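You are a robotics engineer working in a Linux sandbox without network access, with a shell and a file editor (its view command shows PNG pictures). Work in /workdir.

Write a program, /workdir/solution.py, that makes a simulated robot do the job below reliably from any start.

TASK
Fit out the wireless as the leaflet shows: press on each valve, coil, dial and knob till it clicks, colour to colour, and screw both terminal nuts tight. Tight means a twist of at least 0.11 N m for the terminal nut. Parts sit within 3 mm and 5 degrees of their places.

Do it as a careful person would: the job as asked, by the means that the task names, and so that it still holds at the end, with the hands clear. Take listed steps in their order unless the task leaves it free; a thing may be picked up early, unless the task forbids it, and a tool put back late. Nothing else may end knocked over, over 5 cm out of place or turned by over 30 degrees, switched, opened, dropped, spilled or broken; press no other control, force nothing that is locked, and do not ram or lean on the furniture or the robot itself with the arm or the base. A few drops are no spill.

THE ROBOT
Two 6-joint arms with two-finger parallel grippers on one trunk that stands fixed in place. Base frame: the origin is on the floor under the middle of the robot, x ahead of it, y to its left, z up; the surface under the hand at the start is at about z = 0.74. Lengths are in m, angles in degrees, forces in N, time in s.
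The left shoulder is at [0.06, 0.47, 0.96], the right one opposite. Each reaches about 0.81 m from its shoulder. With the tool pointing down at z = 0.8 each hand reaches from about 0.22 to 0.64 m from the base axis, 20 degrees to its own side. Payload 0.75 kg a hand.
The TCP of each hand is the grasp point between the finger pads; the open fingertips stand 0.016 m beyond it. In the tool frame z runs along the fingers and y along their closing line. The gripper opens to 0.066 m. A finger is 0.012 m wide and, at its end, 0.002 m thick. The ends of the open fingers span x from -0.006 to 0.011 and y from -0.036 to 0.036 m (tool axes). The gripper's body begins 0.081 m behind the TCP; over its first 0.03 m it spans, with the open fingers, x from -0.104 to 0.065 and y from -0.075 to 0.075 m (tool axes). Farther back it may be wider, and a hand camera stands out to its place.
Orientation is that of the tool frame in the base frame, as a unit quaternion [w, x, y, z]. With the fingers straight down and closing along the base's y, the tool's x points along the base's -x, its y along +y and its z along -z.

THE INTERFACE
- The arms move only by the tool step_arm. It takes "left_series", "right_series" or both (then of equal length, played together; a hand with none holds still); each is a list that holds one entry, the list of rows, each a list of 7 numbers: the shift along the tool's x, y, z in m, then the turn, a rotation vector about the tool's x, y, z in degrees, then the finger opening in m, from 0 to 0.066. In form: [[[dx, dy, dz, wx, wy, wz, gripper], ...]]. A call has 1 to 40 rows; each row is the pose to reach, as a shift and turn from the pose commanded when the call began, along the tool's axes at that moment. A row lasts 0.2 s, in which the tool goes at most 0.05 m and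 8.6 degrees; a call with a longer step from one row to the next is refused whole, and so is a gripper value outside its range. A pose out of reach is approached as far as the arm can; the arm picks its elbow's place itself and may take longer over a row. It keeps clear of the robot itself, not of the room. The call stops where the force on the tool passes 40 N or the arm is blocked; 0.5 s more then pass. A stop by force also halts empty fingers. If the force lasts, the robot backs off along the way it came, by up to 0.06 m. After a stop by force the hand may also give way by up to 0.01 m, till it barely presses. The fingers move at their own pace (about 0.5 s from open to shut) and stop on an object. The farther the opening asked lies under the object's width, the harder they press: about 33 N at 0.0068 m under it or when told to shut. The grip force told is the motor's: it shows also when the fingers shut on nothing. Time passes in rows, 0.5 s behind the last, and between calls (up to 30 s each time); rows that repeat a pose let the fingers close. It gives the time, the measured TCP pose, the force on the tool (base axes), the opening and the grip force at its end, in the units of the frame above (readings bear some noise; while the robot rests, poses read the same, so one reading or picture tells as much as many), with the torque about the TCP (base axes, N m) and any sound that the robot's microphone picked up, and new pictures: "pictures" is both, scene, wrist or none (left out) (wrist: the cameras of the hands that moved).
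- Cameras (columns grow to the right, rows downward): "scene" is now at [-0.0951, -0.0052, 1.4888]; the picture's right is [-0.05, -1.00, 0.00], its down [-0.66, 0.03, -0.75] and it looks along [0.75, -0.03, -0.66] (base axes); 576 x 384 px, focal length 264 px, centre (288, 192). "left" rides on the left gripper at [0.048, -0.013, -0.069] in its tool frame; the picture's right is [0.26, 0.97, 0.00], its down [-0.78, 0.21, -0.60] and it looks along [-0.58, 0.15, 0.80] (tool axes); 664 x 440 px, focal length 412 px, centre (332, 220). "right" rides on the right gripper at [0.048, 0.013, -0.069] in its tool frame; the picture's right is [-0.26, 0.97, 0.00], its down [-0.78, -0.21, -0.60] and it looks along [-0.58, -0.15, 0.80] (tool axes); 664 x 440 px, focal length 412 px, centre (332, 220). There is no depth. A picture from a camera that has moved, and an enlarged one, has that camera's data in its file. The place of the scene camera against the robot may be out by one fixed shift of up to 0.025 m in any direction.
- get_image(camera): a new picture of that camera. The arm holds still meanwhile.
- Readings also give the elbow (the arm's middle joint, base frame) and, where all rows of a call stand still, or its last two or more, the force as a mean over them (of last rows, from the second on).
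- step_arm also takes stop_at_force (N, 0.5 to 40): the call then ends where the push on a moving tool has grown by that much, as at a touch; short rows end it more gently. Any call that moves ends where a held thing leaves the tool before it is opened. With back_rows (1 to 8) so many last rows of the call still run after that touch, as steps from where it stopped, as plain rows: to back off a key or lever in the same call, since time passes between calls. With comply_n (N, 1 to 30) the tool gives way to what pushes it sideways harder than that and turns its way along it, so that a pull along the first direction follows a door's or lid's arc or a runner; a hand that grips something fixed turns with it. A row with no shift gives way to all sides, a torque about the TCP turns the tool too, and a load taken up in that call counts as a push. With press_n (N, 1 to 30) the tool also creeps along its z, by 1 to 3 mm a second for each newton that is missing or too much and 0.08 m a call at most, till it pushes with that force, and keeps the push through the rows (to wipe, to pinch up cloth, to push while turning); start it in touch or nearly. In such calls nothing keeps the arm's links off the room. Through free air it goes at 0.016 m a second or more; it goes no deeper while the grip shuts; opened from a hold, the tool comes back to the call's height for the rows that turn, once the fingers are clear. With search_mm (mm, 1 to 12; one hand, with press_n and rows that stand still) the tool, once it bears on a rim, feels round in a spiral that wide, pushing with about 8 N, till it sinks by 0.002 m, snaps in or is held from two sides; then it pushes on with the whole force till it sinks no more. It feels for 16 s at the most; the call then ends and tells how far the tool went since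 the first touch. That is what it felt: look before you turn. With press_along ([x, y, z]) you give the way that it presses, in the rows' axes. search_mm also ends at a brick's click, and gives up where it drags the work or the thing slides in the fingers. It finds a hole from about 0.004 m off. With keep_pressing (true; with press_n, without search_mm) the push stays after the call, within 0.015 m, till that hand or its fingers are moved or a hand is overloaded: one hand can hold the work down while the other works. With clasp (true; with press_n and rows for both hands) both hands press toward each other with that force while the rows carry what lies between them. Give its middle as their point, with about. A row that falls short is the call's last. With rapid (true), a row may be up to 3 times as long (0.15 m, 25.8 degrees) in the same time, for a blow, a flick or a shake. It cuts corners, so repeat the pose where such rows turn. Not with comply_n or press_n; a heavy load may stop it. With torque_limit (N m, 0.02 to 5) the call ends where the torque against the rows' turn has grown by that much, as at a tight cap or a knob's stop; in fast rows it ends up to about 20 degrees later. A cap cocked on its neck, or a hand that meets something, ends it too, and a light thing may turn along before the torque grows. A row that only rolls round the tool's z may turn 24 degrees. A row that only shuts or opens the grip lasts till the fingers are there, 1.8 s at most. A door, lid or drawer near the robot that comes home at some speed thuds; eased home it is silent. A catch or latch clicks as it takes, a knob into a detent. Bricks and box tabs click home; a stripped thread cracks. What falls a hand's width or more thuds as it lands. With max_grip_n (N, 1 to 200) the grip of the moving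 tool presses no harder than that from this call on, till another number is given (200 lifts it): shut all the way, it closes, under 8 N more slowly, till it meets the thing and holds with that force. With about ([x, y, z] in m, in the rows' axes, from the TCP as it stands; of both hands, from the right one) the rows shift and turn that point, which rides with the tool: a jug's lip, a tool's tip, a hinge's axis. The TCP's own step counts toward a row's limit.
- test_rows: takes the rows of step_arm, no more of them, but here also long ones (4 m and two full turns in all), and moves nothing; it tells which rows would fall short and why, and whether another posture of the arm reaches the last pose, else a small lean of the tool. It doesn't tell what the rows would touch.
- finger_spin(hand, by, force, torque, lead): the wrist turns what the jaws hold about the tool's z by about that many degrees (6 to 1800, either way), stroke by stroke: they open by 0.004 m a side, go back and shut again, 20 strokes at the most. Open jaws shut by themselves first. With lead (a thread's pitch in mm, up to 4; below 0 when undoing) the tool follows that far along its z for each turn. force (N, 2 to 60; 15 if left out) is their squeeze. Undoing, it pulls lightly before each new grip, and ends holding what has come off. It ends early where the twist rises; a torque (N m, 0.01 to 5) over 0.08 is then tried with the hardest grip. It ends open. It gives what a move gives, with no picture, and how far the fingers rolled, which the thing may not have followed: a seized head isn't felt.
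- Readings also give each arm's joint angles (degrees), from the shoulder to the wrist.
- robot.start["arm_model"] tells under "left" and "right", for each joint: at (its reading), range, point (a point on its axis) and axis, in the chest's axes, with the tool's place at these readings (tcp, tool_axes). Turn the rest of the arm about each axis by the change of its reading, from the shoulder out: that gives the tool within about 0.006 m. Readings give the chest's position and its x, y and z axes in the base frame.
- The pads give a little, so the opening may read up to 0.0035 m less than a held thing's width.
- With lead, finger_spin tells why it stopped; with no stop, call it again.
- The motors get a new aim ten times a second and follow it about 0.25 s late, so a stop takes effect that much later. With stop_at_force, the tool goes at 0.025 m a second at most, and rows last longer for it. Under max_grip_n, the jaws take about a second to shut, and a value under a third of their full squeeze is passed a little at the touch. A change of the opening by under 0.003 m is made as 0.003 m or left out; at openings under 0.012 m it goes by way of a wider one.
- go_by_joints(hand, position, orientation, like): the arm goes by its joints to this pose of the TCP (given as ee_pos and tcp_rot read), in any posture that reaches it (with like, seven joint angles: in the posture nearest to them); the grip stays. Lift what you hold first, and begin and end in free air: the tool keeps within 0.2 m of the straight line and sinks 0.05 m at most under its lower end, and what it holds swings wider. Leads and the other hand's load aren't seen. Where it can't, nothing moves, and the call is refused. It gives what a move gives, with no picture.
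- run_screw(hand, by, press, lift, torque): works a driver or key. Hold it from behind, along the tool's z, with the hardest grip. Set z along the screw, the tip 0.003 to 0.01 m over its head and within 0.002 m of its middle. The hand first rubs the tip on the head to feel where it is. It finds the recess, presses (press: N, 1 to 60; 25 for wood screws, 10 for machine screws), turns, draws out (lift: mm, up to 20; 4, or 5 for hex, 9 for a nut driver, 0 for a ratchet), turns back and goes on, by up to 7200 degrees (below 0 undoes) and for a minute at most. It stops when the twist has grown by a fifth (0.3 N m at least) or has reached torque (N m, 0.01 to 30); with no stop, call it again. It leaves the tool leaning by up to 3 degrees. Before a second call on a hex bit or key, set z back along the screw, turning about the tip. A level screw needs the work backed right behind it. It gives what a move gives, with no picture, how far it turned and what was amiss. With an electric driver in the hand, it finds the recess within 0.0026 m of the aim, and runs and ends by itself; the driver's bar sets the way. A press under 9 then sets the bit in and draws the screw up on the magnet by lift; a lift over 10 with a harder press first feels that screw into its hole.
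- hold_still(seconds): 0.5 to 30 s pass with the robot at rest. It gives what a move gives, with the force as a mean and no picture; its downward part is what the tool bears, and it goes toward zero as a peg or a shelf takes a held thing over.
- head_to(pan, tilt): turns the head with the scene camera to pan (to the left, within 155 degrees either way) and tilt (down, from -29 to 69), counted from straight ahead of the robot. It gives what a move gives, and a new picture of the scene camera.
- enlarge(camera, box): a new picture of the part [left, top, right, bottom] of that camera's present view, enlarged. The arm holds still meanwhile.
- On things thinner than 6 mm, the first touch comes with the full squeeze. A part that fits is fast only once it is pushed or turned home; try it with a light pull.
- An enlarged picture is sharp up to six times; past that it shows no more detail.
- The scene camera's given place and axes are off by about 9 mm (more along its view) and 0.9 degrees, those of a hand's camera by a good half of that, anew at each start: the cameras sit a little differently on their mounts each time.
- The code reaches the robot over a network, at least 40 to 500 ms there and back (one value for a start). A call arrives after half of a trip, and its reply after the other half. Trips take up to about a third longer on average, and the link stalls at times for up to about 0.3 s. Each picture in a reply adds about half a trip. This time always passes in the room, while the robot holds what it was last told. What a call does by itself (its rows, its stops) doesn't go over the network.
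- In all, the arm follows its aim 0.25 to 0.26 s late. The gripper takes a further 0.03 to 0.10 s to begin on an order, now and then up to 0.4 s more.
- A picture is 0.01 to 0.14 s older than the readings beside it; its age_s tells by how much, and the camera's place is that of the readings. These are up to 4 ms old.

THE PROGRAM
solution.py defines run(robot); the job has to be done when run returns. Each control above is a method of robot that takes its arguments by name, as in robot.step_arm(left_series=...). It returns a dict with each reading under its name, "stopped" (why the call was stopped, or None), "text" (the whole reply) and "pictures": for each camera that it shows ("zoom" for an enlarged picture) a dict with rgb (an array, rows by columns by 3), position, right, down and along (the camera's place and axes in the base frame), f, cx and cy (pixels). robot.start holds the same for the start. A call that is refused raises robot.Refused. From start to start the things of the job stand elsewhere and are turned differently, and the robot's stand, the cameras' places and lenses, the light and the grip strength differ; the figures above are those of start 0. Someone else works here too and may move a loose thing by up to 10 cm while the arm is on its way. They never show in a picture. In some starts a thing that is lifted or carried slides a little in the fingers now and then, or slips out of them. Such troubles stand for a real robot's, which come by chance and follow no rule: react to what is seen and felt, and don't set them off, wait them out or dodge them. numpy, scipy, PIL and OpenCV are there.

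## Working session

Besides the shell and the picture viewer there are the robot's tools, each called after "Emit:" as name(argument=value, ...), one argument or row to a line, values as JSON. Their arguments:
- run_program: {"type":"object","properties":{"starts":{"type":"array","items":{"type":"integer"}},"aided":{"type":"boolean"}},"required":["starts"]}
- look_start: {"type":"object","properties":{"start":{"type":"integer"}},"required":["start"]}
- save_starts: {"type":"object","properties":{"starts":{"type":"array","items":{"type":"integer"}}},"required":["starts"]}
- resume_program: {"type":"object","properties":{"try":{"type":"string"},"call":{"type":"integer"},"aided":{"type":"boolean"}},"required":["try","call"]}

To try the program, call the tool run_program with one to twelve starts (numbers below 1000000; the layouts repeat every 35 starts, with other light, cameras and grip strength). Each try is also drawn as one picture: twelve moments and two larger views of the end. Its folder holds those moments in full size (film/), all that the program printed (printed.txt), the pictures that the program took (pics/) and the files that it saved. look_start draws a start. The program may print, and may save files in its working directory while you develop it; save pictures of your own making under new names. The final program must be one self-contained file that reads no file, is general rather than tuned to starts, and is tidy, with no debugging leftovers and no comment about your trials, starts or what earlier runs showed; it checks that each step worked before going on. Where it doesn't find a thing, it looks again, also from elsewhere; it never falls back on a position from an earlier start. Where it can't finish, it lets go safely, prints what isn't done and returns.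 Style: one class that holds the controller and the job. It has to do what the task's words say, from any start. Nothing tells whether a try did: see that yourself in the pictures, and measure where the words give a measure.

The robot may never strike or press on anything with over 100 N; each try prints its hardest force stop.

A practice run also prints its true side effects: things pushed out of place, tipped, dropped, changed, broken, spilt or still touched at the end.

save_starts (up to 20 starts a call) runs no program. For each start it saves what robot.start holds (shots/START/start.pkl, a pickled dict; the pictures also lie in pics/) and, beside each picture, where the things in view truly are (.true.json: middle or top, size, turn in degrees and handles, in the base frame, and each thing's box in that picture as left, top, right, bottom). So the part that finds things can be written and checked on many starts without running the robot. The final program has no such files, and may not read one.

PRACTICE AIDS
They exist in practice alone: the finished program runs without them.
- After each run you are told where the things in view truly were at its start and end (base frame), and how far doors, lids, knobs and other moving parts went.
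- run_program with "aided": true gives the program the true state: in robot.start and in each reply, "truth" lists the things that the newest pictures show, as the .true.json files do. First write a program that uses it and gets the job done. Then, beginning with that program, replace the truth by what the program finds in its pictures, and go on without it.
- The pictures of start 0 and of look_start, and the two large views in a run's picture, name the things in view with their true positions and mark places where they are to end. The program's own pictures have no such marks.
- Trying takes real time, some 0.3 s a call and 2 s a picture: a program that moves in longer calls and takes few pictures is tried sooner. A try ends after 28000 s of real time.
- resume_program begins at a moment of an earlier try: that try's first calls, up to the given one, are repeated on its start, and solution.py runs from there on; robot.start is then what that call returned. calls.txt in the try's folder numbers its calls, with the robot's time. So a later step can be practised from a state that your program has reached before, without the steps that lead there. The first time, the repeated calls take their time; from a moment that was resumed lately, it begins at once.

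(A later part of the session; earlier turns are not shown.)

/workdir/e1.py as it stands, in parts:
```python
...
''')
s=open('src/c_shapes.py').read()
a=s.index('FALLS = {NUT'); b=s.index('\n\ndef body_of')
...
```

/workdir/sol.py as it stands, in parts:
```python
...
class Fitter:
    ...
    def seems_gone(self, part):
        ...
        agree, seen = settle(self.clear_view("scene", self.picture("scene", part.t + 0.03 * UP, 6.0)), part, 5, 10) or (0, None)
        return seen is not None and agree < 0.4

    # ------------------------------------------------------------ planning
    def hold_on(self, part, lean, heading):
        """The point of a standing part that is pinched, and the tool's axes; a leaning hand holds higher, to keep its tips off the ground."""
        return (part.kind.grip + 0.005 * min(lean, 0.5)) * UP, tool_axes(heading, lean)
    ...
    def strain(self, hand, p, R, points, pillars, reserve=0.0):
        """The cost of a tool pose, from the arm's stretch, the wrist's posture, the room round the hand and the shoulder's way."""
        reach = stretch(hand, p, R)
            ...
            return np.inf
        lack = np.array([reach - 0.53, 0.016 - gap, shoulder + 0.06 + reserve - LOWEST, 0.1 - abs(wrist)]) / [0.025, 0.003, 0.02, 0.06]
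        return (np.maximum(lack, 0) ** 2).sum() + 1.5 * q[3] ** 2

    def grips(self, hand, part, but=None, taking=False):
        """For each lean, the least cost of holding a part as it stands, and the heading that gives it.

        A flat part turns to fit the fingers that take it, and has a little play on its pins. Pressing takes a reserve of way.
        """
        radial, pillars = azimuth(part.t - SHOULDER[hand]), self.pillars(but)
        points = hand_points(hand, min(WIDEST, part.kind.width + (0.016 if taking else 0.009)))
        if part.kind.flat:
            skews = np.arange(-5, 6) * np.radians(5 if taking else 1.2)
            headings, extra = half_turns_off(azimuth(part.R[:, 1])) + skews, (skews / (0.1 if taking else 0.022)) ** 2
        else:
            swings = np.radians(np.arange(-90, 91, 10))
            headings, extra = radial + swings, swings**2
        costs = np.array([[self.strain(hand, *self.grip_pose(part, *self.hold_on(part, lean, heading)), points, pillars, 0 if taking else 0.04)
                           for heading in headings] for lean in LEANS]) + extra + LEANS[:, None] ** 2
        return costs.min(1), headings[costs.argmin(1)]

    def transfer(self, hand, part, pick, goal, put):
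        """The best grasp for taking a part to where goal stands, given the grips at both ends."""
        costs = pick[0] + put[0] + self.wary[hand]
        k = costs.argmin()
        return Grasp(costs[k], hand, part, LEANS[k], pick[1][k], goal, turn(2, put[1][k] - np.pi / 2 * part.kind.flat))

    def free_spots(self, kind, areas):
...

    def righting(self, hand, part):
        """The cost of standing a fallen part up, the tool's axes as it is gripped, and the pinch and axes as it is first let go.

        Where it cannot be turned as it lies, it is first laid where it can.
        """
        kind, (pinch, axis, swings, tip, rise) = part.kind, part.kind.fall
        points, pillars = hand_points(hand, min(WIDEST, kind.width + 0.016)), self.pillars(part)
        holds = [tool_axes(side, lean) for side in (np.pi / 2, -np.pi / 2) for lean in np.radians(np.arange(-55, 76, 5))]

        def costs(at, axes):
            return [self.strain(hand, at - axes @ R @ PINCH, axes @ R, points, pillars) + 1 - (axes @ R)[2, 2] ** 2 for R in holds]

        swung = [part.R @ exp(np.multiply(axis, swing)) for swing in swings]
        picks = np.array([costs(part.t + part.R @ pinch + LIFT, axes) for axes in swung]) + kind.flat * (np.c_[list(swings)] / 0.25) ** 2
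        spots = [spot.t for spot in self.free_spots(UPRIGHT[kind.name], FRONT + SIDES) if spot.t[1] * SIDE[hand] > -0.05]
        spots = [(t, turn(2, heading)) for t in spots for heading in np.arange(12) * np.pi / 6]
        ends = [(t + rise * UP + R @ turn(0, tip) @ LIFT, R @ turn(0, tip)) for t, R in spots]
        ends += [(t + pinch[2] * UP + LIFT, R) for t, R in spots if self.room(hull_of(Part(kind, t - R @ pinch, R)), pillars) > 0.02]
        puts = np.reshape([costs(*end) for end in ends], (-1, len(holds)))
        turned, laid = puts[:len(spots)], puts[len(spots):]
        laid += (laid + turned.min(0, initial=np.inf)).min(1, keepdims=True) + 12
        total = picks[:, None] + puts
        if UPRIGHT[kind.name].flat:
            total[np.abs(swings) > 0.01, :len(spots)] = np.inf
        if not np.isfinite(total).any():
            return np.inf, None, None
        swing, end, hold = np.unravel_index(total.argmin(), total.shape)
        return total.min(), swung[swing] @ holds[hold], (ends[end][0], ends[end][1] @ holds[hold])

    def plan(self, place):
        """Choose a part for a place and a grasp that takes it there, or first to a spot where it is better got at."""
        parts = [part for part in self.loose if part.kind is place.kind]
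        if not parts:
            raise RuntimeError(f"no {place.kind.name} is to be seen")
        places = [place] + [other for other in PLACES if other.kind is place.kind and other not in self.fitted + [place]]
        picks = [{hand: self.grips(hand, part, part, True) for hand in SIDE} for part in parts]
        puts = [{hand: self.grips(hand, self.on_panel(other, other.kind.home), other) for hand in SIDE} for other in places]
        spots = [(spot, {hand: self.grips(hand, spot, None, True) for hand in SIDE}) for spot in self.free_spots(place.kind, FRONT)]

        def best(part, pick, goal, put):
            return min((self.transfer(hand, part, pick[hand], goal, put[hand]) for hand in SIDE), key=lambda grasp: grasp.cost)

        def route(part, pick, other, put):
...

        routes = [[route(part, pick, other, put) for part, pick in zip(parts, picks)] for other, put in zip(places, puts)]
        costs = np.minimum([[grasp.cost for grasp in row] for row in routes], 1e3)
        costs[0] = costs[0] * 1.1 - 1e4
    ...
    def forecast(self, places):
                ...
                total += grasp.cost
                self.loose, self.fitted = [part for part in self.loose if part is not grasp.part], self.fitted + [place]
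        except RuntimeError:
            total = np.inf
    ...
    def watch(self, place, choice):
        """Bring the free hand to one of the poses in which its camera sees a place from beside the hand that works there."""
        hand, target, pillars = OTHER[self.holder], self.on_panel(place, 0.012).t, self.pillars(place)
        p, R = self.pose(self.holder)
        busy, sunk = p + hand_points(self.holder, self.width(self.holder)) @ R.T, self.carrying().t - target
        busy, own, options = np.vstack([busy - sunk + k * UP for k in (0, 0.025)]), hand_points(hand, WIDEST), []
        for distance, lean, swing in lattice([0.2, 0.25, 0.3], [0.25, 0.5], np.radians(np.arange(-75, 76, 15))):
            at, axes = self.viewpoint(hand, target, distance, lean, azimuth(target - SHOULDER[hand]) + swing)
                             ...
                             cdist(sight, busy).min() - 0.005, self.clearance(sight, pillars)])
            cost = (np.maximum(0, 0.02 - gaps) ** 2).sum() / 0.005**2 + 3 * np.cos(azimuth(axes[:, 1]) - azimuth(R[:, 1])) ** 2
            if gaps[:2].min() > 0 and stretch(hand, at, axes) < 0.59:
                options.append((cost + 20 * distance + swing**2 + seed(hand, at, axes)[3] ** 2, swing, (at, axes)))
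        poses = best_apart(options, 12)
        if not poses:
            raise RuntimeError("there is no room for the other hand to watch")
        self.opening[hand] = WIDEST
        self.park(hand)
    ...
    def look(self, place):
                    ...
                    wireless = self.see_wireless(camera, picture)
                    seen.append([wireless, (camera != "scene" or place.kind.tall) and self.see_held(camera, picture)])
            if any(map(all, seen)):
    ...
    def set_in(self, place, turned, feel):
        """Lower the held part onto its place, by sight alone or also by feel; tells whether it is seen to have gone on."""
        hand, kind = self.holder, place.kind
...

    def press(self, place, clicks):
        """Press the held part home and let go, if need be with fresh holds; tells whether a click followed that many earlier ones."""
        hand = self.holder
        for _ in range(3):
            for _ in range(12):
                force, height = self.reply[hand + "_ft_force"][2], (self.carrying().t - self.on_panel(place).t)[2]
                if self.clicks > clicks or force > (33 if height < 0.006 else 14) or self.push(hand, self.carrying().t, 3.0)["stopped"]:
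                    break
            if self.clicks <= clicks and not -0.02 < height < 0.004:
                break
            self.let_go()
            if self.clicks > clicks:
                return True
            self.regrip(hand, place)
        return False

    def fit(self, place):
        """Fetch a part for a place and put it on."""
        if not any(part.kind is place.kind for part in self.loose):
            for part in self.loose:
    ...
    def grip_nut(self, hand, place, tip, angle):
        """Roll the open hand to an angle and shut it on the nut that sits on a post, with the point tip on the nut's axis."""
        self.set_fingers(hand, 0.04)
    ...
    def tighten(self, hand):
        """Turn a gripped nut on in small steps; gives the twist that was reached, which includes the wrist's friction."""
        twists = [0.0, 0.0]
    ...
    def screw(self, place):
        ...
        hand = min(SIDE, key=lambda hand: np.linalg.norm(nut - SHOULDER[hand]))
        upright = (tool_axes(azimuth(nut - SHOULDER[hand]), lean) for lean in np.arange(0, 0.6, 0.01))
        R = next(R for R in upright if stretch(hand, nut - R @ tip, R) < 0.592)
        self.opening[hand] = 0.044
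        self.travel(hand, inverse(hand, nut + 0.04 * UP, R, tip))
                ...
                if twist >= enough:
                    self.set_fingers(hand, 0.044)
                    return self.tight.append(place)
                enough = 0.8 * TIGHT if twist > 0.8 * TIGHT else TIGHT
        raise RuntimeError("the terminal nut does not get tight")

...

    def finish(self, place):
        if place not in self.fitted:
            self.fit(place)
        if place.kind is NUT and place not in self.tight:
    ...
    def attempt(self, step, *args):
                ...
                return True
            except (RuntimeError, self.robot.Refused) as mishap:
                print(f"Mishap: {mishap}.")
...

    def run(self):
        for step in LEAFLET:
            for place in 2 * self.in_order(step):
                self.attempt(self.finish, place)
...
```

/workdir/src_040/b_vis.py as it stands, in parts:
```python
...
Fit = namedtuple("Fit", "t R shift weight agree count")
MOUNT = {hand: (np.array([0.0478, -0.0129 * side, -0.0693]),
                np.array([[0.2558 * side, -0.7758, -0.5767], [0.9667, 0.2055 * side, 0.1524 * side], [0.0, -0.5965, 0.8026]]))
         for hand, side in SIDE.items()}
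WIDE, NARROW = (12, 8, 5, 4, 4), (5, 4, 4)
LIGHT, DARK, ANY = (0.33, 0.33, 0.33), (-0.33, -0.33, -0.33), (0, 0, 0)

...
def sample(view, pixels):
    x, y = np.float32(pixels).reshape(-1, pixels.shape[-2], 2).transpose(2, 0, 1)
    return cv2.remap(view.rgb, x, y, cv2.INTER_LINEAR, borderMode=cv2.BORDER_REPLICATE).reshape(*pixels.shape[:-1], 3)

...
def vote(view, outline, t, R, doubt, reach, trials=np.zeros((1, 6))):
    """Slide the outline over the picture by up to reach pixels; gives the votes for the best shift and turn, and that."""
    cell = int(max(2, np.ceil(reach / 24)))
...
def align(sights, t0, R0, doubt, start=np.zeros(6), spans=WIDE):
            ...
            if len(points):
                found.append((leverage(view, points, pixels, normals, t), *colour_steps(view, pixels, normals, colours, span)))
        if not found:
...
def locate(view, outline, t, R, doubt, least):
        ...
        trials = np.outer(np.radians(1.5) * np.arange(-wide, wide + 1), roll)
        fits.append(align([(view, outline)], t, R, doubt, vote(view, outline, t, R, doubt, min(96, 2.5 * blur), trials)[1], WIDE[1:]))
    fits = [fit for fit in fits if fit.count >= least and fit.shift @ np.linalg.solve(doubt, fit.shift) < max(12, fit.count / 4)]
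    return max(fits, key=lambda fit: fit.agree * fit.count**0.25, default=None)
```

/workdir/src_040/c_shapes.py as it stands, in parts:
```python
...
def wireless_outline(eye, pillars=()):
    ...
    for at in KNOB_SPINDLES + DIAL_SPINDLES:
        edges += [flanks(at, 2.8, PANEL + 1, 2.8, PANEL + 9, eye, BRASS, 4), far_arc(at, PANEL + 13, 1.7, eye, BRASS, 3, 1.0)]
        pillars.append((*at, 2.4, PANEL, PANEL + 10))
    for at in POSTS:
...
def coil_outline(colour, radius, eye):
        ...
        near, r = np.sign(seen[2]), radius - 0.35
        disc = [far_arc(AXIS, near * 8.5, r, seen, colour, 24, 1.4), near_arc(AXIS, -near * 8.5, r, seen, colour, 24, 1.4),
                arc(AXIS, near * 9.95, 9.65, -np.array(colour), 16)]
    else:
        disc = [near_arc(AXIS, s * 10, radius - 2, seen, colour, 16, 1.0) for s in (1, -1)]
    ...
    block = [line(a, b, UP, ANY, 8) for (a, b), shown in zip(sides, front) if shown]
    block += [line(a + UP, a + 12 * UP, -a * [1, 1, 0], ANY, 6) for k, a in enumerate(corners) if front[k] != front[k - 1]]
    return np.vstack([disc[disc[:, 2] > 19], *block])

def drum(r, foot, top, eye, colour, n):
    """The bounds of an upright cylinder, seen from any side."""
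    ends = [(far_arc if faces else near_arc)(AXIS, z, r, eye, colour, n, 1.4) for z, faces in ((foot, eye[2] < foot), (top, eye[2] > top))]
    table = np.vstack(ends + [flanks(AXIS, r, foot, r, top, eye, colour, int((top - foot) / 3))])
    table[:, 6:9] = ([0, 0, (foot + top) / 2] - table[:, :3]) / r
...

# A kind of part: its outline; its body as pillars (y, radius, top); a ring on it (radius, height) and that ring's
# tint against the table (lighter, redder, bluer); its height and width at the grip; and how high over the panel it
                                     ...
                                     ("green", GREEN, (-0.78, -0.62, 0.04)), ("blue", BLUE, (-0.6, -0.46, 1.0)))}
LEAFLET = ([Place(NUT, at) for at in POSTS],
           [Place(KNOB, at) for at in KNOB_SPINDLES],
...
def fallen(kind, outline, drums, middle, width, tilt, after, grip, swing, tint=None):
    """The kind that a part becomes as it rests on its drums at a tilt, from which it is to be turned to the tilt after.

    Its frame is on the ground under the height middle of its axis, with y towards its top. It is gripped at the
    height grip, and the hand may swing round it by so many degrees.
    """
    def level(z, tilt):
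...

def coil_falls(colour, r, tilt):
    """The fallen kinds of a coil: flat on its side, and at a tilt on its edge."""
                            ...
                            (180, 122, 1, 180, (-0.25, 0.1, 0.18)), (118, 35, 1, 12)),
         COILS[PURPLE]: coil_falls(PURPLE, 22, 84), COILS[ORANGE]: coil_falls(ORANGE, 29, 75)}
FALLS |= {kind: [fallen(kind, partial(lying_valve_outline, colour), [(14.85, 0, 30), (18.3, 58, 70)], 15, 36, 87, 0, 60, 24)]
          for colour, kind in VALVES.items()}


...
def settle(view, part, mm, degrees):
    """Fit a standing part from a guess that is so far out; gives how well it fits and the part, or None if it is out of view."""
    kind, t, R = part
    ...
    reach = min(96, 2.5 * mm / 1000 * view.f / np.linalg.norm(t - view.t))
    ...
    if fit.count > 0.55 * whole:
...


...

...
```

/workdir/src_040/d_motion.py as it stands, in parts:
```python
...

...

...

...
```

View /workdir/v/a.png

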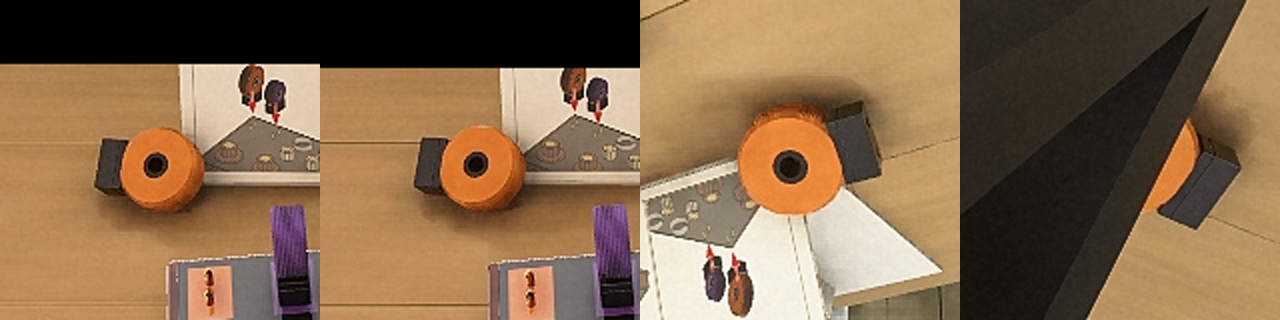

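```bash
cd /workdir; cat > tidy1.py <<'E'
from ed import *
# ---- b
sub('b','''MOUNT = {hand: (np.array([0.0478, -0.0129 * side, -0.0693]),
                np.array([[0.2558 * side, -0.7758, -0.5767], [0.9667, 0.2055 * side, 0.1524 * side], [0.0, -0.5965, 0.8026]]))
''','''MOUNT = {hand: (np.array([0.0478, -0.0129 * side, -0.0693]),
                np.array([[0.2558 * side, -0.7758, -0.5767],
                          [0.9667, 0.2055 * side, 0.1524 * side],
                          [0.0, -0.5965, 0.8026]]))
''')
sub('b','''    return cv2.remap(view.rgb, x, y, cv2.INTER_LINEAR, borderMode=cv2.BORDER_REPLICATE).reshape(*pixels.shape[:-1], 3)''',
'''    colours = cv2.remap(view.rgb, x, y, cv2.INTER_LINEAR, borderMode=cv2.BORDER_REPLICATE)
    return colours.reshape(*pixels.shape[:-1], 3)''')
sub('b','''"""Slide the outline over the picture by up to reach pixels; gives the votes for the best shift and turn, and that."""''',
'''"""Slide the outline over the picture by up to reach pixels; gives the most votes, and their shift and turn."""''')
sub('b','''                found.append((leverage(view, points, pixels, normals, t), *colour_steps(view, pixels, normals, colours, span)))''',
'''                steps = colour_steps(view, pixels, normals, colours, span)
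                found.append((leverage(view, points, pixels, normals, t), *steps))''')
sub('b','''        fits.append(align([(view, outline)], t, R, doubt, vote(view, outline, t, R, doubt, min(96, 2.5 * blur), trials)[1], WIDE[1:]))
    fits = [fit for fit in fits if fit.count >= least and fit.shift @ np.linalg.solve(doubt, fit.shift) < max(12, fit.count / 4)]
''','''        _, start = vote(view, outline, t, R, doubt, min(96, 2.5 * blur), trials)
        fits.append(align([(view, outline)], t, R, doubt, start, WIDE[1:]))
    fits = [fit for fit in fits
            if fit.count >= least and fit.shift @ np.linalg.solve(doubt, fit.shift) < max(12, fit.count / 4)]
''')
# ---- c
sub('c','''        edges += [flanks(at, 2.8, PANEL + 1, 2.8, PANEL + 9, eye, BRASS, 4), far_arc(at, PANEL + 13, 1.7, eye, BRASS, 3, 1.0)]''',
'''        edges += [flanks(at, 2.8, PANEL + 1, 2.8, PANEL + 9, eye, BRASS, 4),
                  far_arc(at, PANEL + 13, 1.7, eye, BRASS, 3, 1.0)]''')
sub('c','''        disc = [far_arc(AXIS, near * 8.5, r, seen, colour, 24, 1.4), near_arc(AXIS, -near * 8.5, r, seen, colour, 24, 1.4),
''','''        disc = [far_arc(AXIS, near * 8.5, r, seen, colour, 24, 1.4),
                near_arc(AXIS, -near * 8.5, r, seen, colour, 24, 1.4),
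''')
sub('c','''    block += [line(a + UP, a + 12 * UP, -a * [1, 1, 0], ANY, 6) for k, a in enumerate(corners) if front[k] != front[k - 1]]''',
'''    block += [line(a + UP, a + 12 * UP, -a * [1, 1, 0], ANY, 6)
              for k, a in enumerate(corners) if front[k] != front[k - 1]]''')
sub('c','''    ends = [(far_arc if faces else near_arc)(AXIS, z, r, eye, colour, n, 1.4) for z, faces in ((foot, eye[2] < foot), (top, eye[2] > top))]''',
'''    ends = [(far_arc if faces else near_arc)(AXIS, z, r, eye, colour, n, 1.4)
            for z, faces in ((foot, eye[2] < foot), (top, eye[2] > top))]''')
s=open('src/c_shapes.py').read()
a=s.index('# A kind of part:'); b=s.index('LEAFLET = ')
s=s[:a]+'''Kind = namedtuple("Kind", [
    "name",
    "outline",
    "pillars",  # its body, each pillar as (y, radius, top)
    "ring",  # the (radius, height) at which its colour is judged
    "tint",  # how much lighter, redder and bluer that ring is than the table
    "grip",  # the height at which it is held
    "width",  # its width there
    "meets",  # how high over the panel it stands as it meets its place
    "home",  # how high it stands when it is home
    "flat",  # whether it has to be taken by its faces
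    "tall",  # whether it sinks into a socket
    "fall",  # for a fallen part, how it is to be gripped and turned up
], defaults=[False, False, None])
Fall = namedtuple("Fall", "pinch axis swings tip rise")
Part = namedtuple("Part", "kind t R")
Place = namedtuple("Place", "kind at")


def coil_kind(name, colour, r, tint):
    pillars = tuple((y, 11, 16 + 2 * r) for y in np.linspace(10 - r, r - 10, 4))
    return Kind(name, partial(coil_outline, colour, r), pillars, (6, 16 + 1.63 * r), tint,
                grip=0.02 + r / 1000, width=0.019, meets=0.012, home=0.0, flat=True)


def valve_kind(name, colour, tint):
    return Kind(name, partial(valve_outline, colour), ((0, 19.5, 88),), (15, 14), tint,
                grip=0.06, width=0.036, meets=0.011, home=0.0, tall=True)


NUT = Kind("terminal nut", nut_outline, ((0, 13, 16),), (12.5, 11), (-0.68, 0.21, -0.72),
           grip=0.0125, width=0.025, meets=0.017, home=0.004)
KNOB = Kind("knob", knob_outline, ((0, 13, 19),), (10.3, 19), (0.48, -0.14, 0.23),
            grip=0.013, width=0.025, meets=0.0135, home=0.0005)
DIAL = Kind("dial", dial_outline, ((0, 17, 24), (0, 28.5, 5)), (16.5, 14), (-1.25, 0.33, -0.26),
            grip=0.017, width=0.032, meets=0.0135, home=0.0005)
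COILS = {PURPLE: coil_kind("purple coil", PURPLE, 22, (-0.35, 0.17, 0.79)),
         ORANGE: coil_kind("orange coil", ORANGE, 29, (-0.38, 0.38, -0.58))}
VALVES = {RED: valve_kind("red valve", RED, (-0.85, 0.89, -0.36)),
          YELLOW: valve_kind("yellow valve", YELLOW, (-0.42, 0.05, -0.98)),
          GREEN: valve_kind("green valve", GREEN, (-0.78, -0.62, 0.04)),
          BLUE: valve_kind("blue valve", BLUE, (-0.6, -0.46, 1.0))}
'''+s[b:]
open('src/c_shapes.py','w').write(s)
sub('c','''    """The kind that a part becomes as it rests on its drums at a tilt, from which it is to be turned to the tilt after.

    Its frame is on the ground under the height middle of its axis, with y towards its top. It is gripped at the
    height grip, and the hand may swing round it by so many degrees.
''','''    """The kind that a part becomes as it rests on its drums at a tilt, to be turned from there to the tilt after.

    Its frame is on the ground under the height middle of its axis, with y towards its top. It is gripped at the
    height grip, and the hand may swing round it by so many degrees.
''')
sub('c','''def coil_falls(colour, r, tilt):''','''def valve_falls(colour):
    """The fallen kinds of a valve, which only ever lies on its side."""
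    drums = [(14.85, 0, 30), (18.3, 58, 70)]
    return [fallen(VALVES[colour], partial(lying_valve_outline, colour), drums, 15, 36, 87, 0, 60, 24)]


def coil_falls(colour, r, tilt):''')
sub('c','''         COILS[PURPLE]: coil_falls(PURPLE, 22, 84), COILS[ORANGE]: coil_falls(ORANGE, 29, 75)}
FALLS |= {kind: [fallen(kind, partial(lying_valve_outline, colour), [(14.85, 0, 30), (18.3, 58, 70)], 15, 36, 87, 0, 60, 24)]
          for colour, kind in VALVES.items()}
''','''         COILS[PURPLE]: coil_falls(PURPLE, 22, 84),
         COILS[ORANGE]: coil_falls(ORANGE, 29, 75),
         **{kind: valve_falls(colour) for colour, kind in VALVES.items()}}
''')
sub('c','''"""Fit a standing part from a guess that is so far out; gives how well it fits and the part, or None if it is out of view."""''',
'''"""Fit a resting part from a guess that is so far out; gives how well it fits and the part, if it is in view."""''')
sub('c','''    fit = align([(view, kind.outline)], t, R, doubt, vote(view, kind.outline, t, R, doubt, reach, np.outer(turns, ROLL))[1], (5, 4, 3, 3))
    if fit.count > 0.55 * whole:
        return fit.agree, Part(kind, fit.t, turn(2, azimuth(fit.R[:, 0])))
''','''    _, start = vote(view, kind.outline, t, R, doubt, reach, np.outer(turns, ROLL))
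    fit = align([(view, kind.outline)], t, R, doubt, start, (5, 4, 3, 3))
    return (fit.agree, Part(kind, fit.t, turn(2, azimuth(fit.R[:, 0])))) if fit.count > 0.55 * whole else None
''')
sub('c','''    return filter(None, (settle(view, Part(kind, t, turn(2, heading)), 8, 30 if kind.fall else 90) for heading in headings))''',
'''    guesses = (Part(kind, t, turn(2, heading)) for heading in headings)
    return filter(None, (settle(view, guess, 8, 30 if kind.fall else 90) for guess in guesses))''')
sub('c','''    """The part of any of these kinds that is best borne out by views, each with its ground, and lies least far from a point; or None."""''',
'''    """The part of these kinds that (view, ground) pairs bear out best, favouring what is near a point; or None."""''')
sub('c','''        guesses += [guess for view, _ in views for kind in kinds for guess in fits_round(view, kind, near) if guess[0] > 0.62]''',
'''        guesses += [guess for view, _ in views for kind in kinds
                    for guess in fits_round(view, kind, near) if guess[0] > 0.62]''')
sub('c','''    return max(scored, key=lambda pair: pair[0])[1]
''','''    return max(scored, key=lambda pair: pair[0])[1]


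''')
E
python3 tidy1.py; ./build.sh; awk 'length>120{print FILENAME":"FNR": "$0}' src/*.py | cut -c1-60 | wc -l;  awk 'length>120{print FILENAME":"FNR": "$0}' src/[abc]*.py
```

```text
50
src/c_shapes.py:190:     return [(np.array(corners) + [0, opening * 500, 0]) * [1, s, 1] / 1000 for corners in (wedge, root) for s in (1, -1)]
```

```bash
cd /workdir; cat > tidy2.py <<'E'
from ed import *
sub('c','''    return [(np.array(corners) + [0, opening * 500, 0]) * [1, s, 1] / 1000 for corners in (wedge, root) for s in (1, -1)]''',
'''    return [(np.array(corners) + [0, opening * 500, 0]) * [1, s, 1] / 1000
            for corners in (wedge, root) for s in (1, -1)]''')
# ---- d
sub('d','''OFFSET, PLAY, CAMERA = ({hand: slice(k + 18 * i, k + 6 + 18 * i) for i, hand in enumerate(SIDE)} for k in (0, 6, 12))
''','''# The filter's state: for each arm the offsets and the play of its joints and the error of its camera; the place and
# heading of the wireless; the shift and turn of the part in the hand; and the error of the head's camera.
OFFSET, PLAY, CAMERA = ({hand: slice(k + 18 * i, k + 6 + 18 * i) for i, hand in enumerate(SIDE)} for k in (0, 6, 12))
''')
sub('d','''FRONT, SIDES = [(0.35, 0.0), (0.35, 0.14), (0.35, -0.14)], [(x, y * side) for x, y in ((0.37, 0.26), (0.47, 0.28), (0.47, 0.39)) for side in (1, -1)]
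''','''FRONT = [(0.35, 0.0), (0.35, 0.14), (0.35, -0.14)]
SIDES = [(x, y * side) for x, y in ((0.37, 0.26), (0.47, 0.28), (0.47, 0.39)) for side in (1, -1)]
''')
sub('d','''"""Of options (cost, bearing, pose), the cheapest poses whose bearings lie apart, and within a margin of the least cost."""''',
'''"""Of options (cost, bearing, pose), the cheapest poses whose bearings lie apart, within a margin of cost."""''')
sub('d','''class Fitter:
    def __init__''','''class Fitter:
    """Moves the arms by sight and does the job; a step that fails its check raises RuntimeError and is begun anew."""

    def __init__''')
sub('d','''    def call(self, name, **args):
''','''    def call(self, name, **args):
        """Use a control, keep its readings, and count the clicks that are heard."""
''')
sub('d','''        rows = [[*row, self.opening[hand]] for row in np.round(np.array(rows) * [1, 1, 1, *[180 / np.pi] * 3], 5).tolist()]
''','''        rows = np.round(np.array(rows) * [1, 1, 1, *[180 / np.pi] * 3], 5).tolist()
        rows = [[*row, self.opening[hand]] for row in rows]
''')
sub('d','''            (p0, R0, _), *poses = (forward(hand, q - sag(hand, q)) for q in [self.aim[hand], *steps[k:k + 20]])
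            reply = self.play(hand, [np.r_[R0.T @ (p - p0), log(R0.T @ R)] for p, R, _ in poses], steps[k:k + 20][-1], **options)
''','''            batch = steps[k:k + 20]
            (p0, R0, _), *poses = (forward(hand, q - sag(hand, q)) for q in [self.aim[hand], *batch])
            rows = [np.r_[R0.T @ (p - p0), log(R0.T @ R)] for p, R, _ in poses]
            reply = self.play(hand, rows, batch[-1], **options)
''')
sub('d','''"""Go through postures in straight lines; where the arm falls short with a straight wrist, hop past that place."""''',
'''"""Go through postures in straight lines, hopping past where the arm falls short with a straight wrist."""''')
sub('d','''        The arm takes turns only coarsely, so this looks for the plain shift that drags the joints there through their friction.
        """
        q, (p, R, J), (aim_p, aim_R, aim_J) = self.joints(hand), forward(hand, self.posture(hand)), forward(hand, self.aim[hand])
''','''        The arm takes turns only coarsely, so this looks for the plain shift that drags the joints there through
        their friction.
        """
        q, (p, R, J) = self.joints(hand), forward(hand, self.posture(hand))
        aim_p, aim_R, aim_J = forward(hand, self.aim[hand])
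''')
sub('d','''        if not self.play(hand, rows, inverse(hand, aim_p + shift, aim_R, near=self.aim[hand]))["stopped"] and not touch:
            moved = self.joints(hand) - q
            lead = np.select([moved > 0.002, moved < -0.002], [high, low], np.clip(self.lead(hand), low, high))
''','''        if not self.play(hand, rows, inverse(hand, aim_p + shift, aim_R, near=self.aim[hand]))["stopped"] and not touch:
            gone = self.joints(hand) - q
            lead = np.select([gone > 0.002, gone < -0.002], [high, low], np.clip(self.lead(hand), low, high))
''')
sub('d','''        rows = [[*(t + R[:, 1] * y / 1000)[:2], r / 1000, t[2], t[2] + top / 1000] for kind, t, R in parts for y, r, top in kind.pillars]
''','''        rows = [[*(t + R[:, 1] * y / 1000)[:2], r / 1000, t[2], t[2] + top / 1000]
                for kind, t, R in parts for y, r, top in kind.pillars]
''')
sub('d','''"""The least gap between the points and anything; slack lets each come nearer to what lies flat under it."""''',
'''"""The least gap between the points and anything; slack lets each come nearer to the ground under it."""''')
sub('d','''        return min(gaps.min() for gaps in (z + slack, chassis, trunk, np.maximum(aside, points[:, 2:] - pillars[:, 4])))
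''','''        parts = np.maximum(aside, points[:, 2:] - pillars[:, 4])
        return min(gaps.min() for gaps in (z + slack, chassis, trunk, parts))
''')
sub('d','''            self.park(hand)
''','''            self.park(hand)

''')
# ---- e
sub('e','''        return self.call("enlarge", camera=camera, box=np.r_[middle - half, middle + half].astype(int).tolist())["pictures"]["zoom"]
''','''        box = np.r_[middle - half, middle + half].astype(int).tolist()
        return self.call("enlarge", camera=camera, box=box)["pictures"]["zoom"]
''')
sub('e','''                hulls += [p + points[points[:, 2] < -0.06] @ R.T, np.vstack([p - HAND * R[:, 2] + joint, self.reply[hand + "_elbow"] + joint])]
''','''                forearm = np.vstack([p - HAND * R[:, 2] + joint, self.reply[hand + "_elbow"] + joint])
                hulls += [p + points[points[:, 2] < -0.06] @ R.T, forearm]
''')
sub('e','''"""Fit that many points of an outline and take the result into the state; a surprising fit has to agree better.
''','''"""Fit an outline, by at least so many points, and take that into the state; a surprise has to agree better.
''')
sub('e','''        see = partial(self.correct, expect, partial(wireless_outline, pillars=self.hidden_by_parts()), spread(0.1, 0.03))
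''','''        outline = partial(wireless_outline, pillars=self.hidden_by_parts())
        see = partial(self.correct, expect, outline, spread(0.1, 0.03))
''')
sub('e','''        """Fit the held part to a picture, but for what has sunk into a socket; a hand's own camera sees too little of a coil's block."""
        def expect():
            (_, t, R), view = self.carrying(), self.view(camera, picture)
            across = self.pose(self.holder)[1][:, 1]
            hulls = [hull for hull in self.hands_in(camera) if ((hull - t) @ across * ((view.t - t) @ across)).max() > 0]
''','''        """Fit the held part to a picture, but for what has sunk into a socket.

        The holding hand's own camera sees too little of a coil's block to go by it.
        """

        def expect():
            (_, t, R), view = self.carrying(), self.view(camera, picture)
            across = self.pose(self.holder)[1][:, 1]
            near_side = across * np.sign((view.t - t) @ across)
            hulls = [hull for hull in self.hands_in(camera) if ((hull - t) @ near_side).max() > 0]
''')
sub('e','''        blur = lever @ spread(0.2, 0.8 if own else 70 / top) @ lever.T + np.outer(ray, ray) * (0.015 if own else 0.5 / top) ** 2
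''','''        blur = lever @ spread(0.2, 0.8 if own else 70 / top) @ lever.T
        blur += np.outer(ray, ray) * (0.015 if own else 0.5 / top) ** 2
''')
sub('e','''        fit = max((align(sights, *pose, vote(*sight, *pose, 70, depths)[1]) for sight in sights), key=lambda fit: fit.agree)
''','''        fits = [align(sights, *pose, vote(*sight, *pose, 70, depths)[1]) for sight in sights]
        fit = max(fits, key=lambda fit: fit.agree)
''')
sub('e','''            self.mount[hand] = fit.R.T @ (t - fit.t), fit.R.T @ R
        return fit.agree > 0.55
''','''            self.mount[hand] = fit.R.T @ (t - fit.t), fit.R.T @ R
''')
sub('e','''            outline, headings = partial(wireless_outline, pillars=self.hidden_by_parts()), np.radians(np.arange(-40, 41, 4))
            found = vote(self.view("scene", picture), outline, t, R, spread([100, 100, 1], [0.1, 0.1, 4]), 96, np.outer(headings, ROLL))[1]
''','''            outline = partial(wireless_outline, pillars=self.hidden_by_parts())
            doubt, turns = spread([100, 100, 1], [0.1, 0.1, 4]), np.outer(np.radians(np.arange(-40, 41, 4)), ROLL)
            _, found = vote(self.view("scene", picture), outline, t, R, doubt, 96, turns)
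''')
sub('e','''        for lean, distance, swing in ((20, 0.33, 0), (25, 0.26, 30), (50, 0.28, 0), (10, 0.24, -25), (30, 0.36, 15), (15, 0.3, -10)):
''','''        for lean, distance, swing in ((20, 0.33, 0), (25, 0.26, 30), (50, 0.28, 0),
                                      (10, 0.24, -25), (30, 0.36, 15), (15, 0.3, -10)):
''')
sub('e','''                self.calibrated.append(hand)
                return self.park(hand)
''','''                self.calibrated.append(hand)
                self.park(hand)
                return
''')
# ---- f
sub('f','''        low, high = (np.c_[view.t[:2] + rays[:, :2] * (z - view.t[2]), np.full(len(rays), z)] for z in (TABLE, TABLE + PANEL / 1000))
''','''        low, high = (np.c_[view.t[:2] + rays[:, :2] * (z - view.t[2]), np.full(len(rays), z)]
                     for z in (TABLE, TABLE + PANEL / 1000))
''')
sub('f','''            yield self.clear_view("scene", self.picture("scene", np.array([0.5, 0.3 * side, TABLE]), 780 / self.head.f))
''','''            picture = self.picture("scene", np.array([0.5, 0.3 * side, TABLE]), 780 / self.head.f)
            yield self.clear_view("scene", picture)
''')
method('f','search','''
    def search(self, views, kinds, near, within):
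        """Note the part of one of these kinds that the views show within a distance of a point; gives it, or None."""
        known, sights = [hull_of(part) for part in self.loose], []
        for view in views:
            feet = self.ground(view)
            in_reach = cdist(feet, [*SHOULDER.values()]).min(1) < 0.8
            sights.append((blinded(view, known), feet[in_reach & (cdist(feet, [near])[:, 0] < within)]))
        part = best_spotted(sights, kinds, near)
        if part is not None:
            self.loose.append(part)
        return part
''')
method('f','survey','''
    def survey(self):
        """Find all the loose parts anew; those that are not found standing are sought lying near the last grip."""
        self.park_both()
        kinds = {place.kind for place in PLACES if place not in self.fitted}
        before, found, views = self.loose, [], []
        for view in self.survey_views():
            views.append(view)
            found += spot(view, kinds, self.ground(view))
            self.loose = []
            for _, part in sorted(found, key=lambda scored: -scored[0]):
                apart = all(np.linalg.norm(part.t - other.t) > 0.022 for other in self.loose)
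                if apart and part.kind in self.missing():
                    self.loose.append(part)
            if len(views) >= 3 and not self.missing():
                break
        if self.last_grip is None:
            return
        for kind in self.missing():
            lying = [part.t for part in before if part.kind.fall and part.kind.name == kind.name]
            self.search(views, FALLS[kind], (lying or [self.last_grip])[0], 0.4)
        for part in self.loose:
            unmoved = any(old.kind is part.kind and np.linalg.norm(old.t - part.t) < 0.012 for old in before)
            if part.kind.fall or not unmoved:
                self.examine(part)
''')
sub('f','''            self.loose = [new if agree > 0.6 or old is part else old for old, (agree, new) in zip(self.loose, seen)]
''','''            self.loose = [new if agree > 0.6 or old is part else old
                              for old, (agree, new) in zip(self.loose, seen)]
''')
sub('f','''        agree, seen = settle(self.clear_view("scene", self.picture("scene", part.t + 0.03 * UP, 6.0)), part, 5, 10) or (0, None)
''','''        view = self.clear_view("scene", self.picture("scene", part.t + 0.03 * UP, 6.0))
        agree, seen = settle(view, part, 5, 10) or (0, None)
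''')
E
python3 tidy2.py; ./build.sh;  awk 'length>120{print FILENAME":"FNR": "$0}' src/[a-f]*.py
```

```text
(no output)
```

```bash
cd /workdir; cat > tidy3.py <<'E'
from ed import *
sub('f','''            self.loose = [new if agree > 0.6 or old is part else old
                              for old''','''            self.loose = [new if agree > 0.6 or old is part else old
                              for old''')
sub('f','''        return seen is not None and agree < 0.4
''','''        return seen is not None and agree < 0.4
''')
sub('g','''        """The point of a standing part that is pinched, and the tool's axes; a leaning hand holds higher, to keep its tips off the ground."""''',
'''        """Where a standing part is pinched, and the tool's axes; a leaning hand holds higher, to spare its tips."""''')
sub('g','''        """The cost of a tool pose, from the arm's stretch, the wrist's posture, the room round the hand and the shoulder's way."""''',
'''        """The cost of a tool pose, from the arm's stretch, the room round the hand, and the way left to its joints."""''')
sub('g','''        lack = np.array([reach - 0.53, 0.016 - gap, shoulder + 0.06 + reserve - LOWEST, 0.1 - abs(wrist)]) / [0.025, 0.003, 0.02, 0.06]
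        return (np.maximum(lack, 0) ** 2).sum() + 1.5 * q[3] ** 2
''','''        lack = np.maximum([reach - 0.53, 0.016 - gap, shoulder + 0.06 + reserve - LOWEST, 0.1 - abs(wrist)], 0)
        return ((lack / [0.025, 0.003, 0.02, 0.06]) ** 2).sum() + 1.5 * q[3] ** 2
''')
method('g','grips','''
    def grips(self, hand, part, but=None, taking=False):
        """For each lean, the least cost of holding a part as it stands, and the heading that gives it.

        A flat part turns to fit the fingers that take it, and has a little play on its pins. Pressing a part home
        takes a reserve of the shoulder's way.
        """
        radial, pillars = azimuth(part.t - SHOULDER[hand]), self.pillars(but)
        points = hand_points(hand, min(WIDEST, part.kind.width + (0.016 if taking else 0.009)))
        if part.kind.flat:
            skews = np.arange(-5, 6) * np.radians(5 if taking else 1.2)
            headings, extra = half_turns_off(azimuth(part.R[:, 1])) + skews, (skews / (0.1 if taking else 0.022)) ** 2
        else:
            swings = np.radians(np.arange(-90, 91, 10))
            headings, extra = radial + swings, swings**2

        def cost(lean, heading):
            pose = self.grip_pose(part, *self.hold_on(part, lean, heading))
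            return self.strain(hand, *pose, points, pillars, 0 if taking else 0.04) + lean**2

        costs = np.array([[cost(lean, heading) for heading in headings] for lean in LEANS]) + extra
        return costs.min(1), headings[costs.argmin(1)]
''')
sub('g','''        return Grasp(costs[k], hand, part, LEANS[k], pick[1][k], goal, turn(2, put[1][k] - np.pi / 2 * part.kind.flat))''',
'''        return Grasp(costs[k], hand, part, LEANS[k], pick[1][k], goal, turn(2, put[1][k] - np.pi / 2 * part.kind.flat))''')
method('g','righting','''
    def righting(self, hand, part):
        """How to stand a fallen part up: the cost, the tool's axes at the grip, and the pinch and axes at the release.

        A part that cannot be turned as it lies is first laid where it can.
        """
        kind, (pinch, axis, swings, tip, rise) = part.kind, part.kind.fall
        points, pillars = hand_points(hand, min(WIDEST, kind.width + 0.016)), self.pillars(part)
        leans = np.radians(np.arange(-55, 76, 5))
        holds = [tool_axes(side, lean) for side in (np.pi / 2, -np.pi / 2) for lean in leans]

        def costs(at, axes):
            return [self.strain(hand, at - R @ PINCH, R, points, pillars) + 1 - R[2, 2] ** 2 for R in axes @ holds]

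        swung = [part.R @ exp(np.multiply(axis, swing)) for swing in swings]
        picks = np.array([costs(part.t + part.R @ pinch + LIFT, axes) for axes in swung])
        picks += kind.flat * (np.array(swings)[:, None] / 0.25) ** 2
        spots = [(t, turn(2, heading)) for _, t, _ in self.free_spots(UPRIGHT[kind.name], FRONT + SIDES)
                 for heading in np.arange(12) * np.pi / 6 if t[1] * SIDE[hand] > -0.05]
        ends = [(t + rise * UP + R @ turn(0, tip) @ LIFT, R @ turn(0, tip)) for t, R in spots]
        ends += [(t + pinch[2] * UP + LIFT, R) for t, R in spots
                 if self.room(hull_of(Part(kind, t - R @ pinch, R)), pillars) > 0.02]
        puts = np.reshape([costs(*end) for end in ends], (-1, len(holds)))
        turned, laid = puts[:len(spots)], puts[len(spots):]
        laid += (laid + turned.min(0, initial=np.inf)).min(1, keepdims=True) + 12
        total = picks[:, None] + puts
        if UPRIGHT[kind.name].flat:
            total[np.abs(swings) > 0.01, :len(spots)] = np.inf
        if not np.isfinite(total).any():
            return np.inf, None, None
        swing, end, hold = np.unravel_index(total.argmin(), total.shape)
        return total.min(), swung[swing] @ holds[hold], (ends[end][0], ends[end][1] @ holds[hold])
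''')
sub('g','''        places = [place] + [other for other in PLACES if other.kind is place.kind and other not in self.fitted + [place]]
        picks = [{hand: self.grips(hand, part, part, True) for hand in SIDE} for part in parts]
        puts = [{hand: self.grips(hand, self.on_panel(other, other.kind.home), other) for hand in SIDE} for other in places]
        spots = [(spot, {hand: self.grips(hand, spot, None, True) for hand in SIDE}) for spot in self.free_spots(place.kind, FRONT)]

        def best(part, pick, goal, put):
            return min((self.transfer(hand, part, pick[hand], goal, put[hand]) for hand in SIDE), key=lambda grasp: grasp.cost)
''','''
        def both(*args):
            return {hand: self.grips(hand, *args) for hand in SIDE}

        def best(part, pick, goal, put):
            grasps = [self.transfer(hand, part, pick[hand], goal, put[hand]) for hand in SIDE]
            return min(grasps, key=lambda grasp: grasp.cost)
''')
sub('g','''        routes = [[route(part, pick, other, put) for part, pick in zip(parts, picks)] for other, put in zip(places, puts)]
''','''        places = [place] + [other for other in PLACES if other.kind is place.kind and other not in self.fitted + [place]]
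        picks = [(part, both(part, part, True)) for part in parts]
        puts = [(other, both(self.on_panel(other, other.kind.home), other)) for other in places]
        spots = [(spot, both(spot, None, True)) for spot in self.free_spots(place.kind, FRONT)]
        routes = [[route(*pick, *put) for pick in picks] for put in puts]
''')
sub('g','''        places = [place] + [other for other in PLACES if other.kind is place.kind and other not in self.fitted + [place]]
''','''        others = [other for other in PLACES if other.kind is place.kind and other not in self.fitted + [place]]
''')
sub('g','for other in places]','for other in [place] + others]')
sub('g','''                self.loose, self.fitted = [part for part in self.loose if part is not grasp.part], self.fitted + [place]
''','''                self.loose = [part for part in self.loose if part is not grasp.part]
                self.fitted = self.fitted + [place]
''')
# ---- h
sub('h','''        """Bring the free hand to one of the poses in which its camera sees a place from beside the hand that works there."""
        hand, target, pillars = OTHER[self.holder], self.on_panel(place, 0.012).t, self.pillars(place)
        p, R = self.pose(self.holder)
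        busy, sunk = p + hand_points(self.holder, self.width(self.holder)) @ R.T, self.carrying().t - target
        busy, own, options = np.vstack([busy - sunk + k * UP for k in (0, 0.025)]), hand_points(hand, WIDEST), []
''','''        """Bring the free hand to one of the poses in which its camera sees a place from beside the working hand."""
        hand, target, pillars = OTHER[self.holder], self.on_panel(place, 0.012).t, self.pillars(place)
        p, R = self.pose(self.holder)
        busy = p + hand_points(self.holder, self.width(self.holder)) @ R.T + target - self.carrying().t
        busy, own, options = np.vstack([busy, busy + 0.025 * UP]), hand_points(hand, WIDEST), []
''')
sub('h','''            cost = (np.maximum(0, 0.02 - gaps) ** 2).sum() / 0.005**2 + 3 * np.cos(azimuth(axes[:, 1]) - azimuth(R[:, 1])) ** 2
            if gaps[:2].min() > 0 and stretch(hand, at, axes) < 0.59:
                options.append((cost + 20 * distance + swing**2 + seed(hand, at, axes)[3] ** 2, swing, (at, axes)))
''','''            if gaps[:2].min() > 0 and stretch(hand, at, axes) < 0.59:
                cramped = (np.maximum(0, 0.02 - gaps) ** 2).sum() / 0.005**2
                alike = np.cos(azimuth(axes[:, 1]) - azimuth(R[:, 1])) ** 2
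                cost = cramped + 3 * alike + 20 * distance + swing**2 + seed(hand, at, axes)[3] ** 2
                options.append((cost, swing, (at, axes)))
''')
sub('h','''                    seen.append([wireless, (camera != "scene" or place.kind.tall) and self.see_held(camera, picture)])''',
'''                    seen.append([wireless, (camera != "scene" or place.kind.tall) and self.see_held(camera, picture)])''')
sub('h','''"""Lower the held part onto its place, by sight alone or also by feel; tells whether it is seen to have gone on."""''',
'''"""Lower the held part onto its place, by sight alone or also by feel; tells whether it is seen to go on."""''')
method('h','press','''
    def press(self, place, clicks):
        """Press the held part home and let go, if need be with fresh holds; tells whether a new click was heard."""
        hand = self.holder
        for _ in range(3):
            for _ in range(12):
                force, height = self.reply[hand + "_ft_force"][2], (self.carrying().t - self.on_panel(place).t)[2]
                if self.clicks > clicks or force > (33 if height < 0.006 else 14):
                    break
                if self.push(hand, self.carrying().t, 3.0)["stopped"]:
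                    break
            if self.clicks <= clicks and not -0.02 < height < 0.004:
                break
            self.let_go()
            if self.clicks > clicks:
                return True
            self.regrip(hand, place)
        return False
''')
method('h','fit','''
    def fetch(self, place):
        """Get a part for a place into a grasp that can put it on; gives where it is to stand."""
        if not any(part.kind is place.kind for part in self.loose):
            for part in self.loose:
                if part.kind.name == place.kind.name:
                    self.stand_up(part)
                    break
        for _ in range(3):
            goal = self.take(self.plan(place))
            if goal.t[2] > TABLE + 0.02:
                return goal
            self.set_down(goal)
        raise RuntimeError(f"the {place.kind.name} cannot be brought to its place")

    def fit(self, place):
        """Fetch a part for a place and put it on: a nut is let go on its post, all else is pressed till it clicks."""
        goal = self.fetch(place)
        hand, clicks, turned = self.holder, self.clicks, self.wireless()[1].T @ goal.R
        self.travel(hand, self.bring(goal, place.kind.meets - place.kind.home + 0.026))
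        self.watch(place, 0)
        self.look(place)
        for attempt in range(6):
            if attempt % 2:
                self.watch(place, attempt // 2 + 1)
            if not self.set_in(place, turned, feel=attempt in (2, 4)):
                continue
            if place.kind is NUT:
                self.let_go()
            elif not self.press(place, clicks):
                continue
            self.fitted.append(place)
            return
        raise RuntimeError(f"the {place.kind.name} does not go onto its place")
''')
sub('h','''"""Roll the open hand to an angle and shut it on the nut that sits on a post, with the point tip on the nut's axis."""''',
'''"""Roll the open hand to an angle and shut it on the nut on a post, with the point tip on the nut's axis."""''')
sub('h','''"""Turn a gripped nut on in small steps; gives the twist that was reached, which includes the wrist's friction."""''',
'''"""Turn a gripped nut on in small steps; gives the twist reached, which includes the wrist's friction."""''')
sub('h','''        upright = (tool_axes(azimuth(nut - SHOULDER[hand]), lean) for lean in np.arange(0, 0.6, 0.01))
        R = next(R for R in upright if stretch(hand, nut - R @ tip, R) < 0.592)
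''','''        for lean in np.arange(0, 0.6, 0.01):
            R = tool_axes(azimuth(nut - SHOULDER[hand]), lean)
            if stretch(hand, nut - R @ tip, R) < 0.592:
                break
''')
sub('h','''                    self.set_fingers(hand, 0.044)
                    return self.tight.append(place)
''','''                    self.set_fingers(hand, 0.044)
                    self.tight.append(place)
                    return
''')
sub('h','''    def finish(self, place):
''','''    def finish(self, place):
        """Do what is still to be done at a place."""
''')
sub('h','except (RuntimeError, self.robot.Refused) as mishap','except (RuntimeError, ValueError, self.robot.Refused) as mishap')
sub('h','''    def run(self):
''','''    def run(self):
        """Work through the leaflet, going over each of its steps twice in case a place had to be left."""
''')
E
python3 tidy3.py; ./build.sh;  awk 'length>120{print FILENAME":"FNR": "$0}' src/*.py; python3 -c "import sol"; cat src/z_run.py; grep -n -B2 -A2 '^ *# -----' sol.py | head -120
```

```text
src/h_job.py:62:         self.holder, self.held = hand, Part(kind, R.T @ (part.t + axes @ pinch - p) * [1, 0, 1] - R.T @ axes @ pinch, R.T @ axes)

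def run(robot):
    Fitter(robot).run()
15-from scipy.spatial.transform import Rotation
16-
17:# ---------------------------------------------------------------- the arms
18-
19-TABLE = 0.74
--
195-
196-
197:# ---------------------------------------------------------------- fitting outlines to pictures
198-
199-View = namedtuple("View", "rgb t R f c fields")
--
351-
352-
353:# ---------------------------------------------------------------- what the things look like
354-# An outline is a table of edge points: place, tangent, the way inward, and the colour that rises inward.
355-
--
724-
725-
726:# ---------------------------------------------------------------- the controller and the job
727-
728-# The filter's state: for each arm the offsets and the play of its joints and the error of its camera; the place and
--
776-        self.ready = False
777-
778:    # ------------------------------------------------------------ moving
779-
780-    def call(self, name, **args):
--
913-        return self.send(hand, [self.aim[hand] + back * share * k for k in (1 / 3, 2 / 3, 1)])
914-
915:    # ------------------------------------------------------------ keeping clear
916-
917-    def wireless(self):
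--
981-
982-
983:    # ------------------------------------------------------------ seeing
984-
985-    def camera(self, hand):
--
1201-        raise RuntimeError(f"the {hand} camera does not see the wireless")
1202-
1203:    # ------------------------------------------------------------ finding the loose parts
1204-
1205-    def clear_view(self, camera, picture):
--
1323-        return seen is not None and agree < 0.4
1324-
1325:    # ------------------------------------------------------------ planning
1326-
1327-    def hold_on(self, part, lean, heading):
--
1466-        return step[::-1] if cost > 20 and self.forecast(step[::-1]) < cost - 5 else step
1467-
1468:    # ------------------------------------------------------------ handling the parts
1469-
1470-    def bring(self, goal, height=0.0):
--
1769-        raise RuntimeError("the terminal nut does not get tight")
1770-
1771:    # ------------------------------------------------------------ the job
1772-
1773-    def withdraw(self):
```

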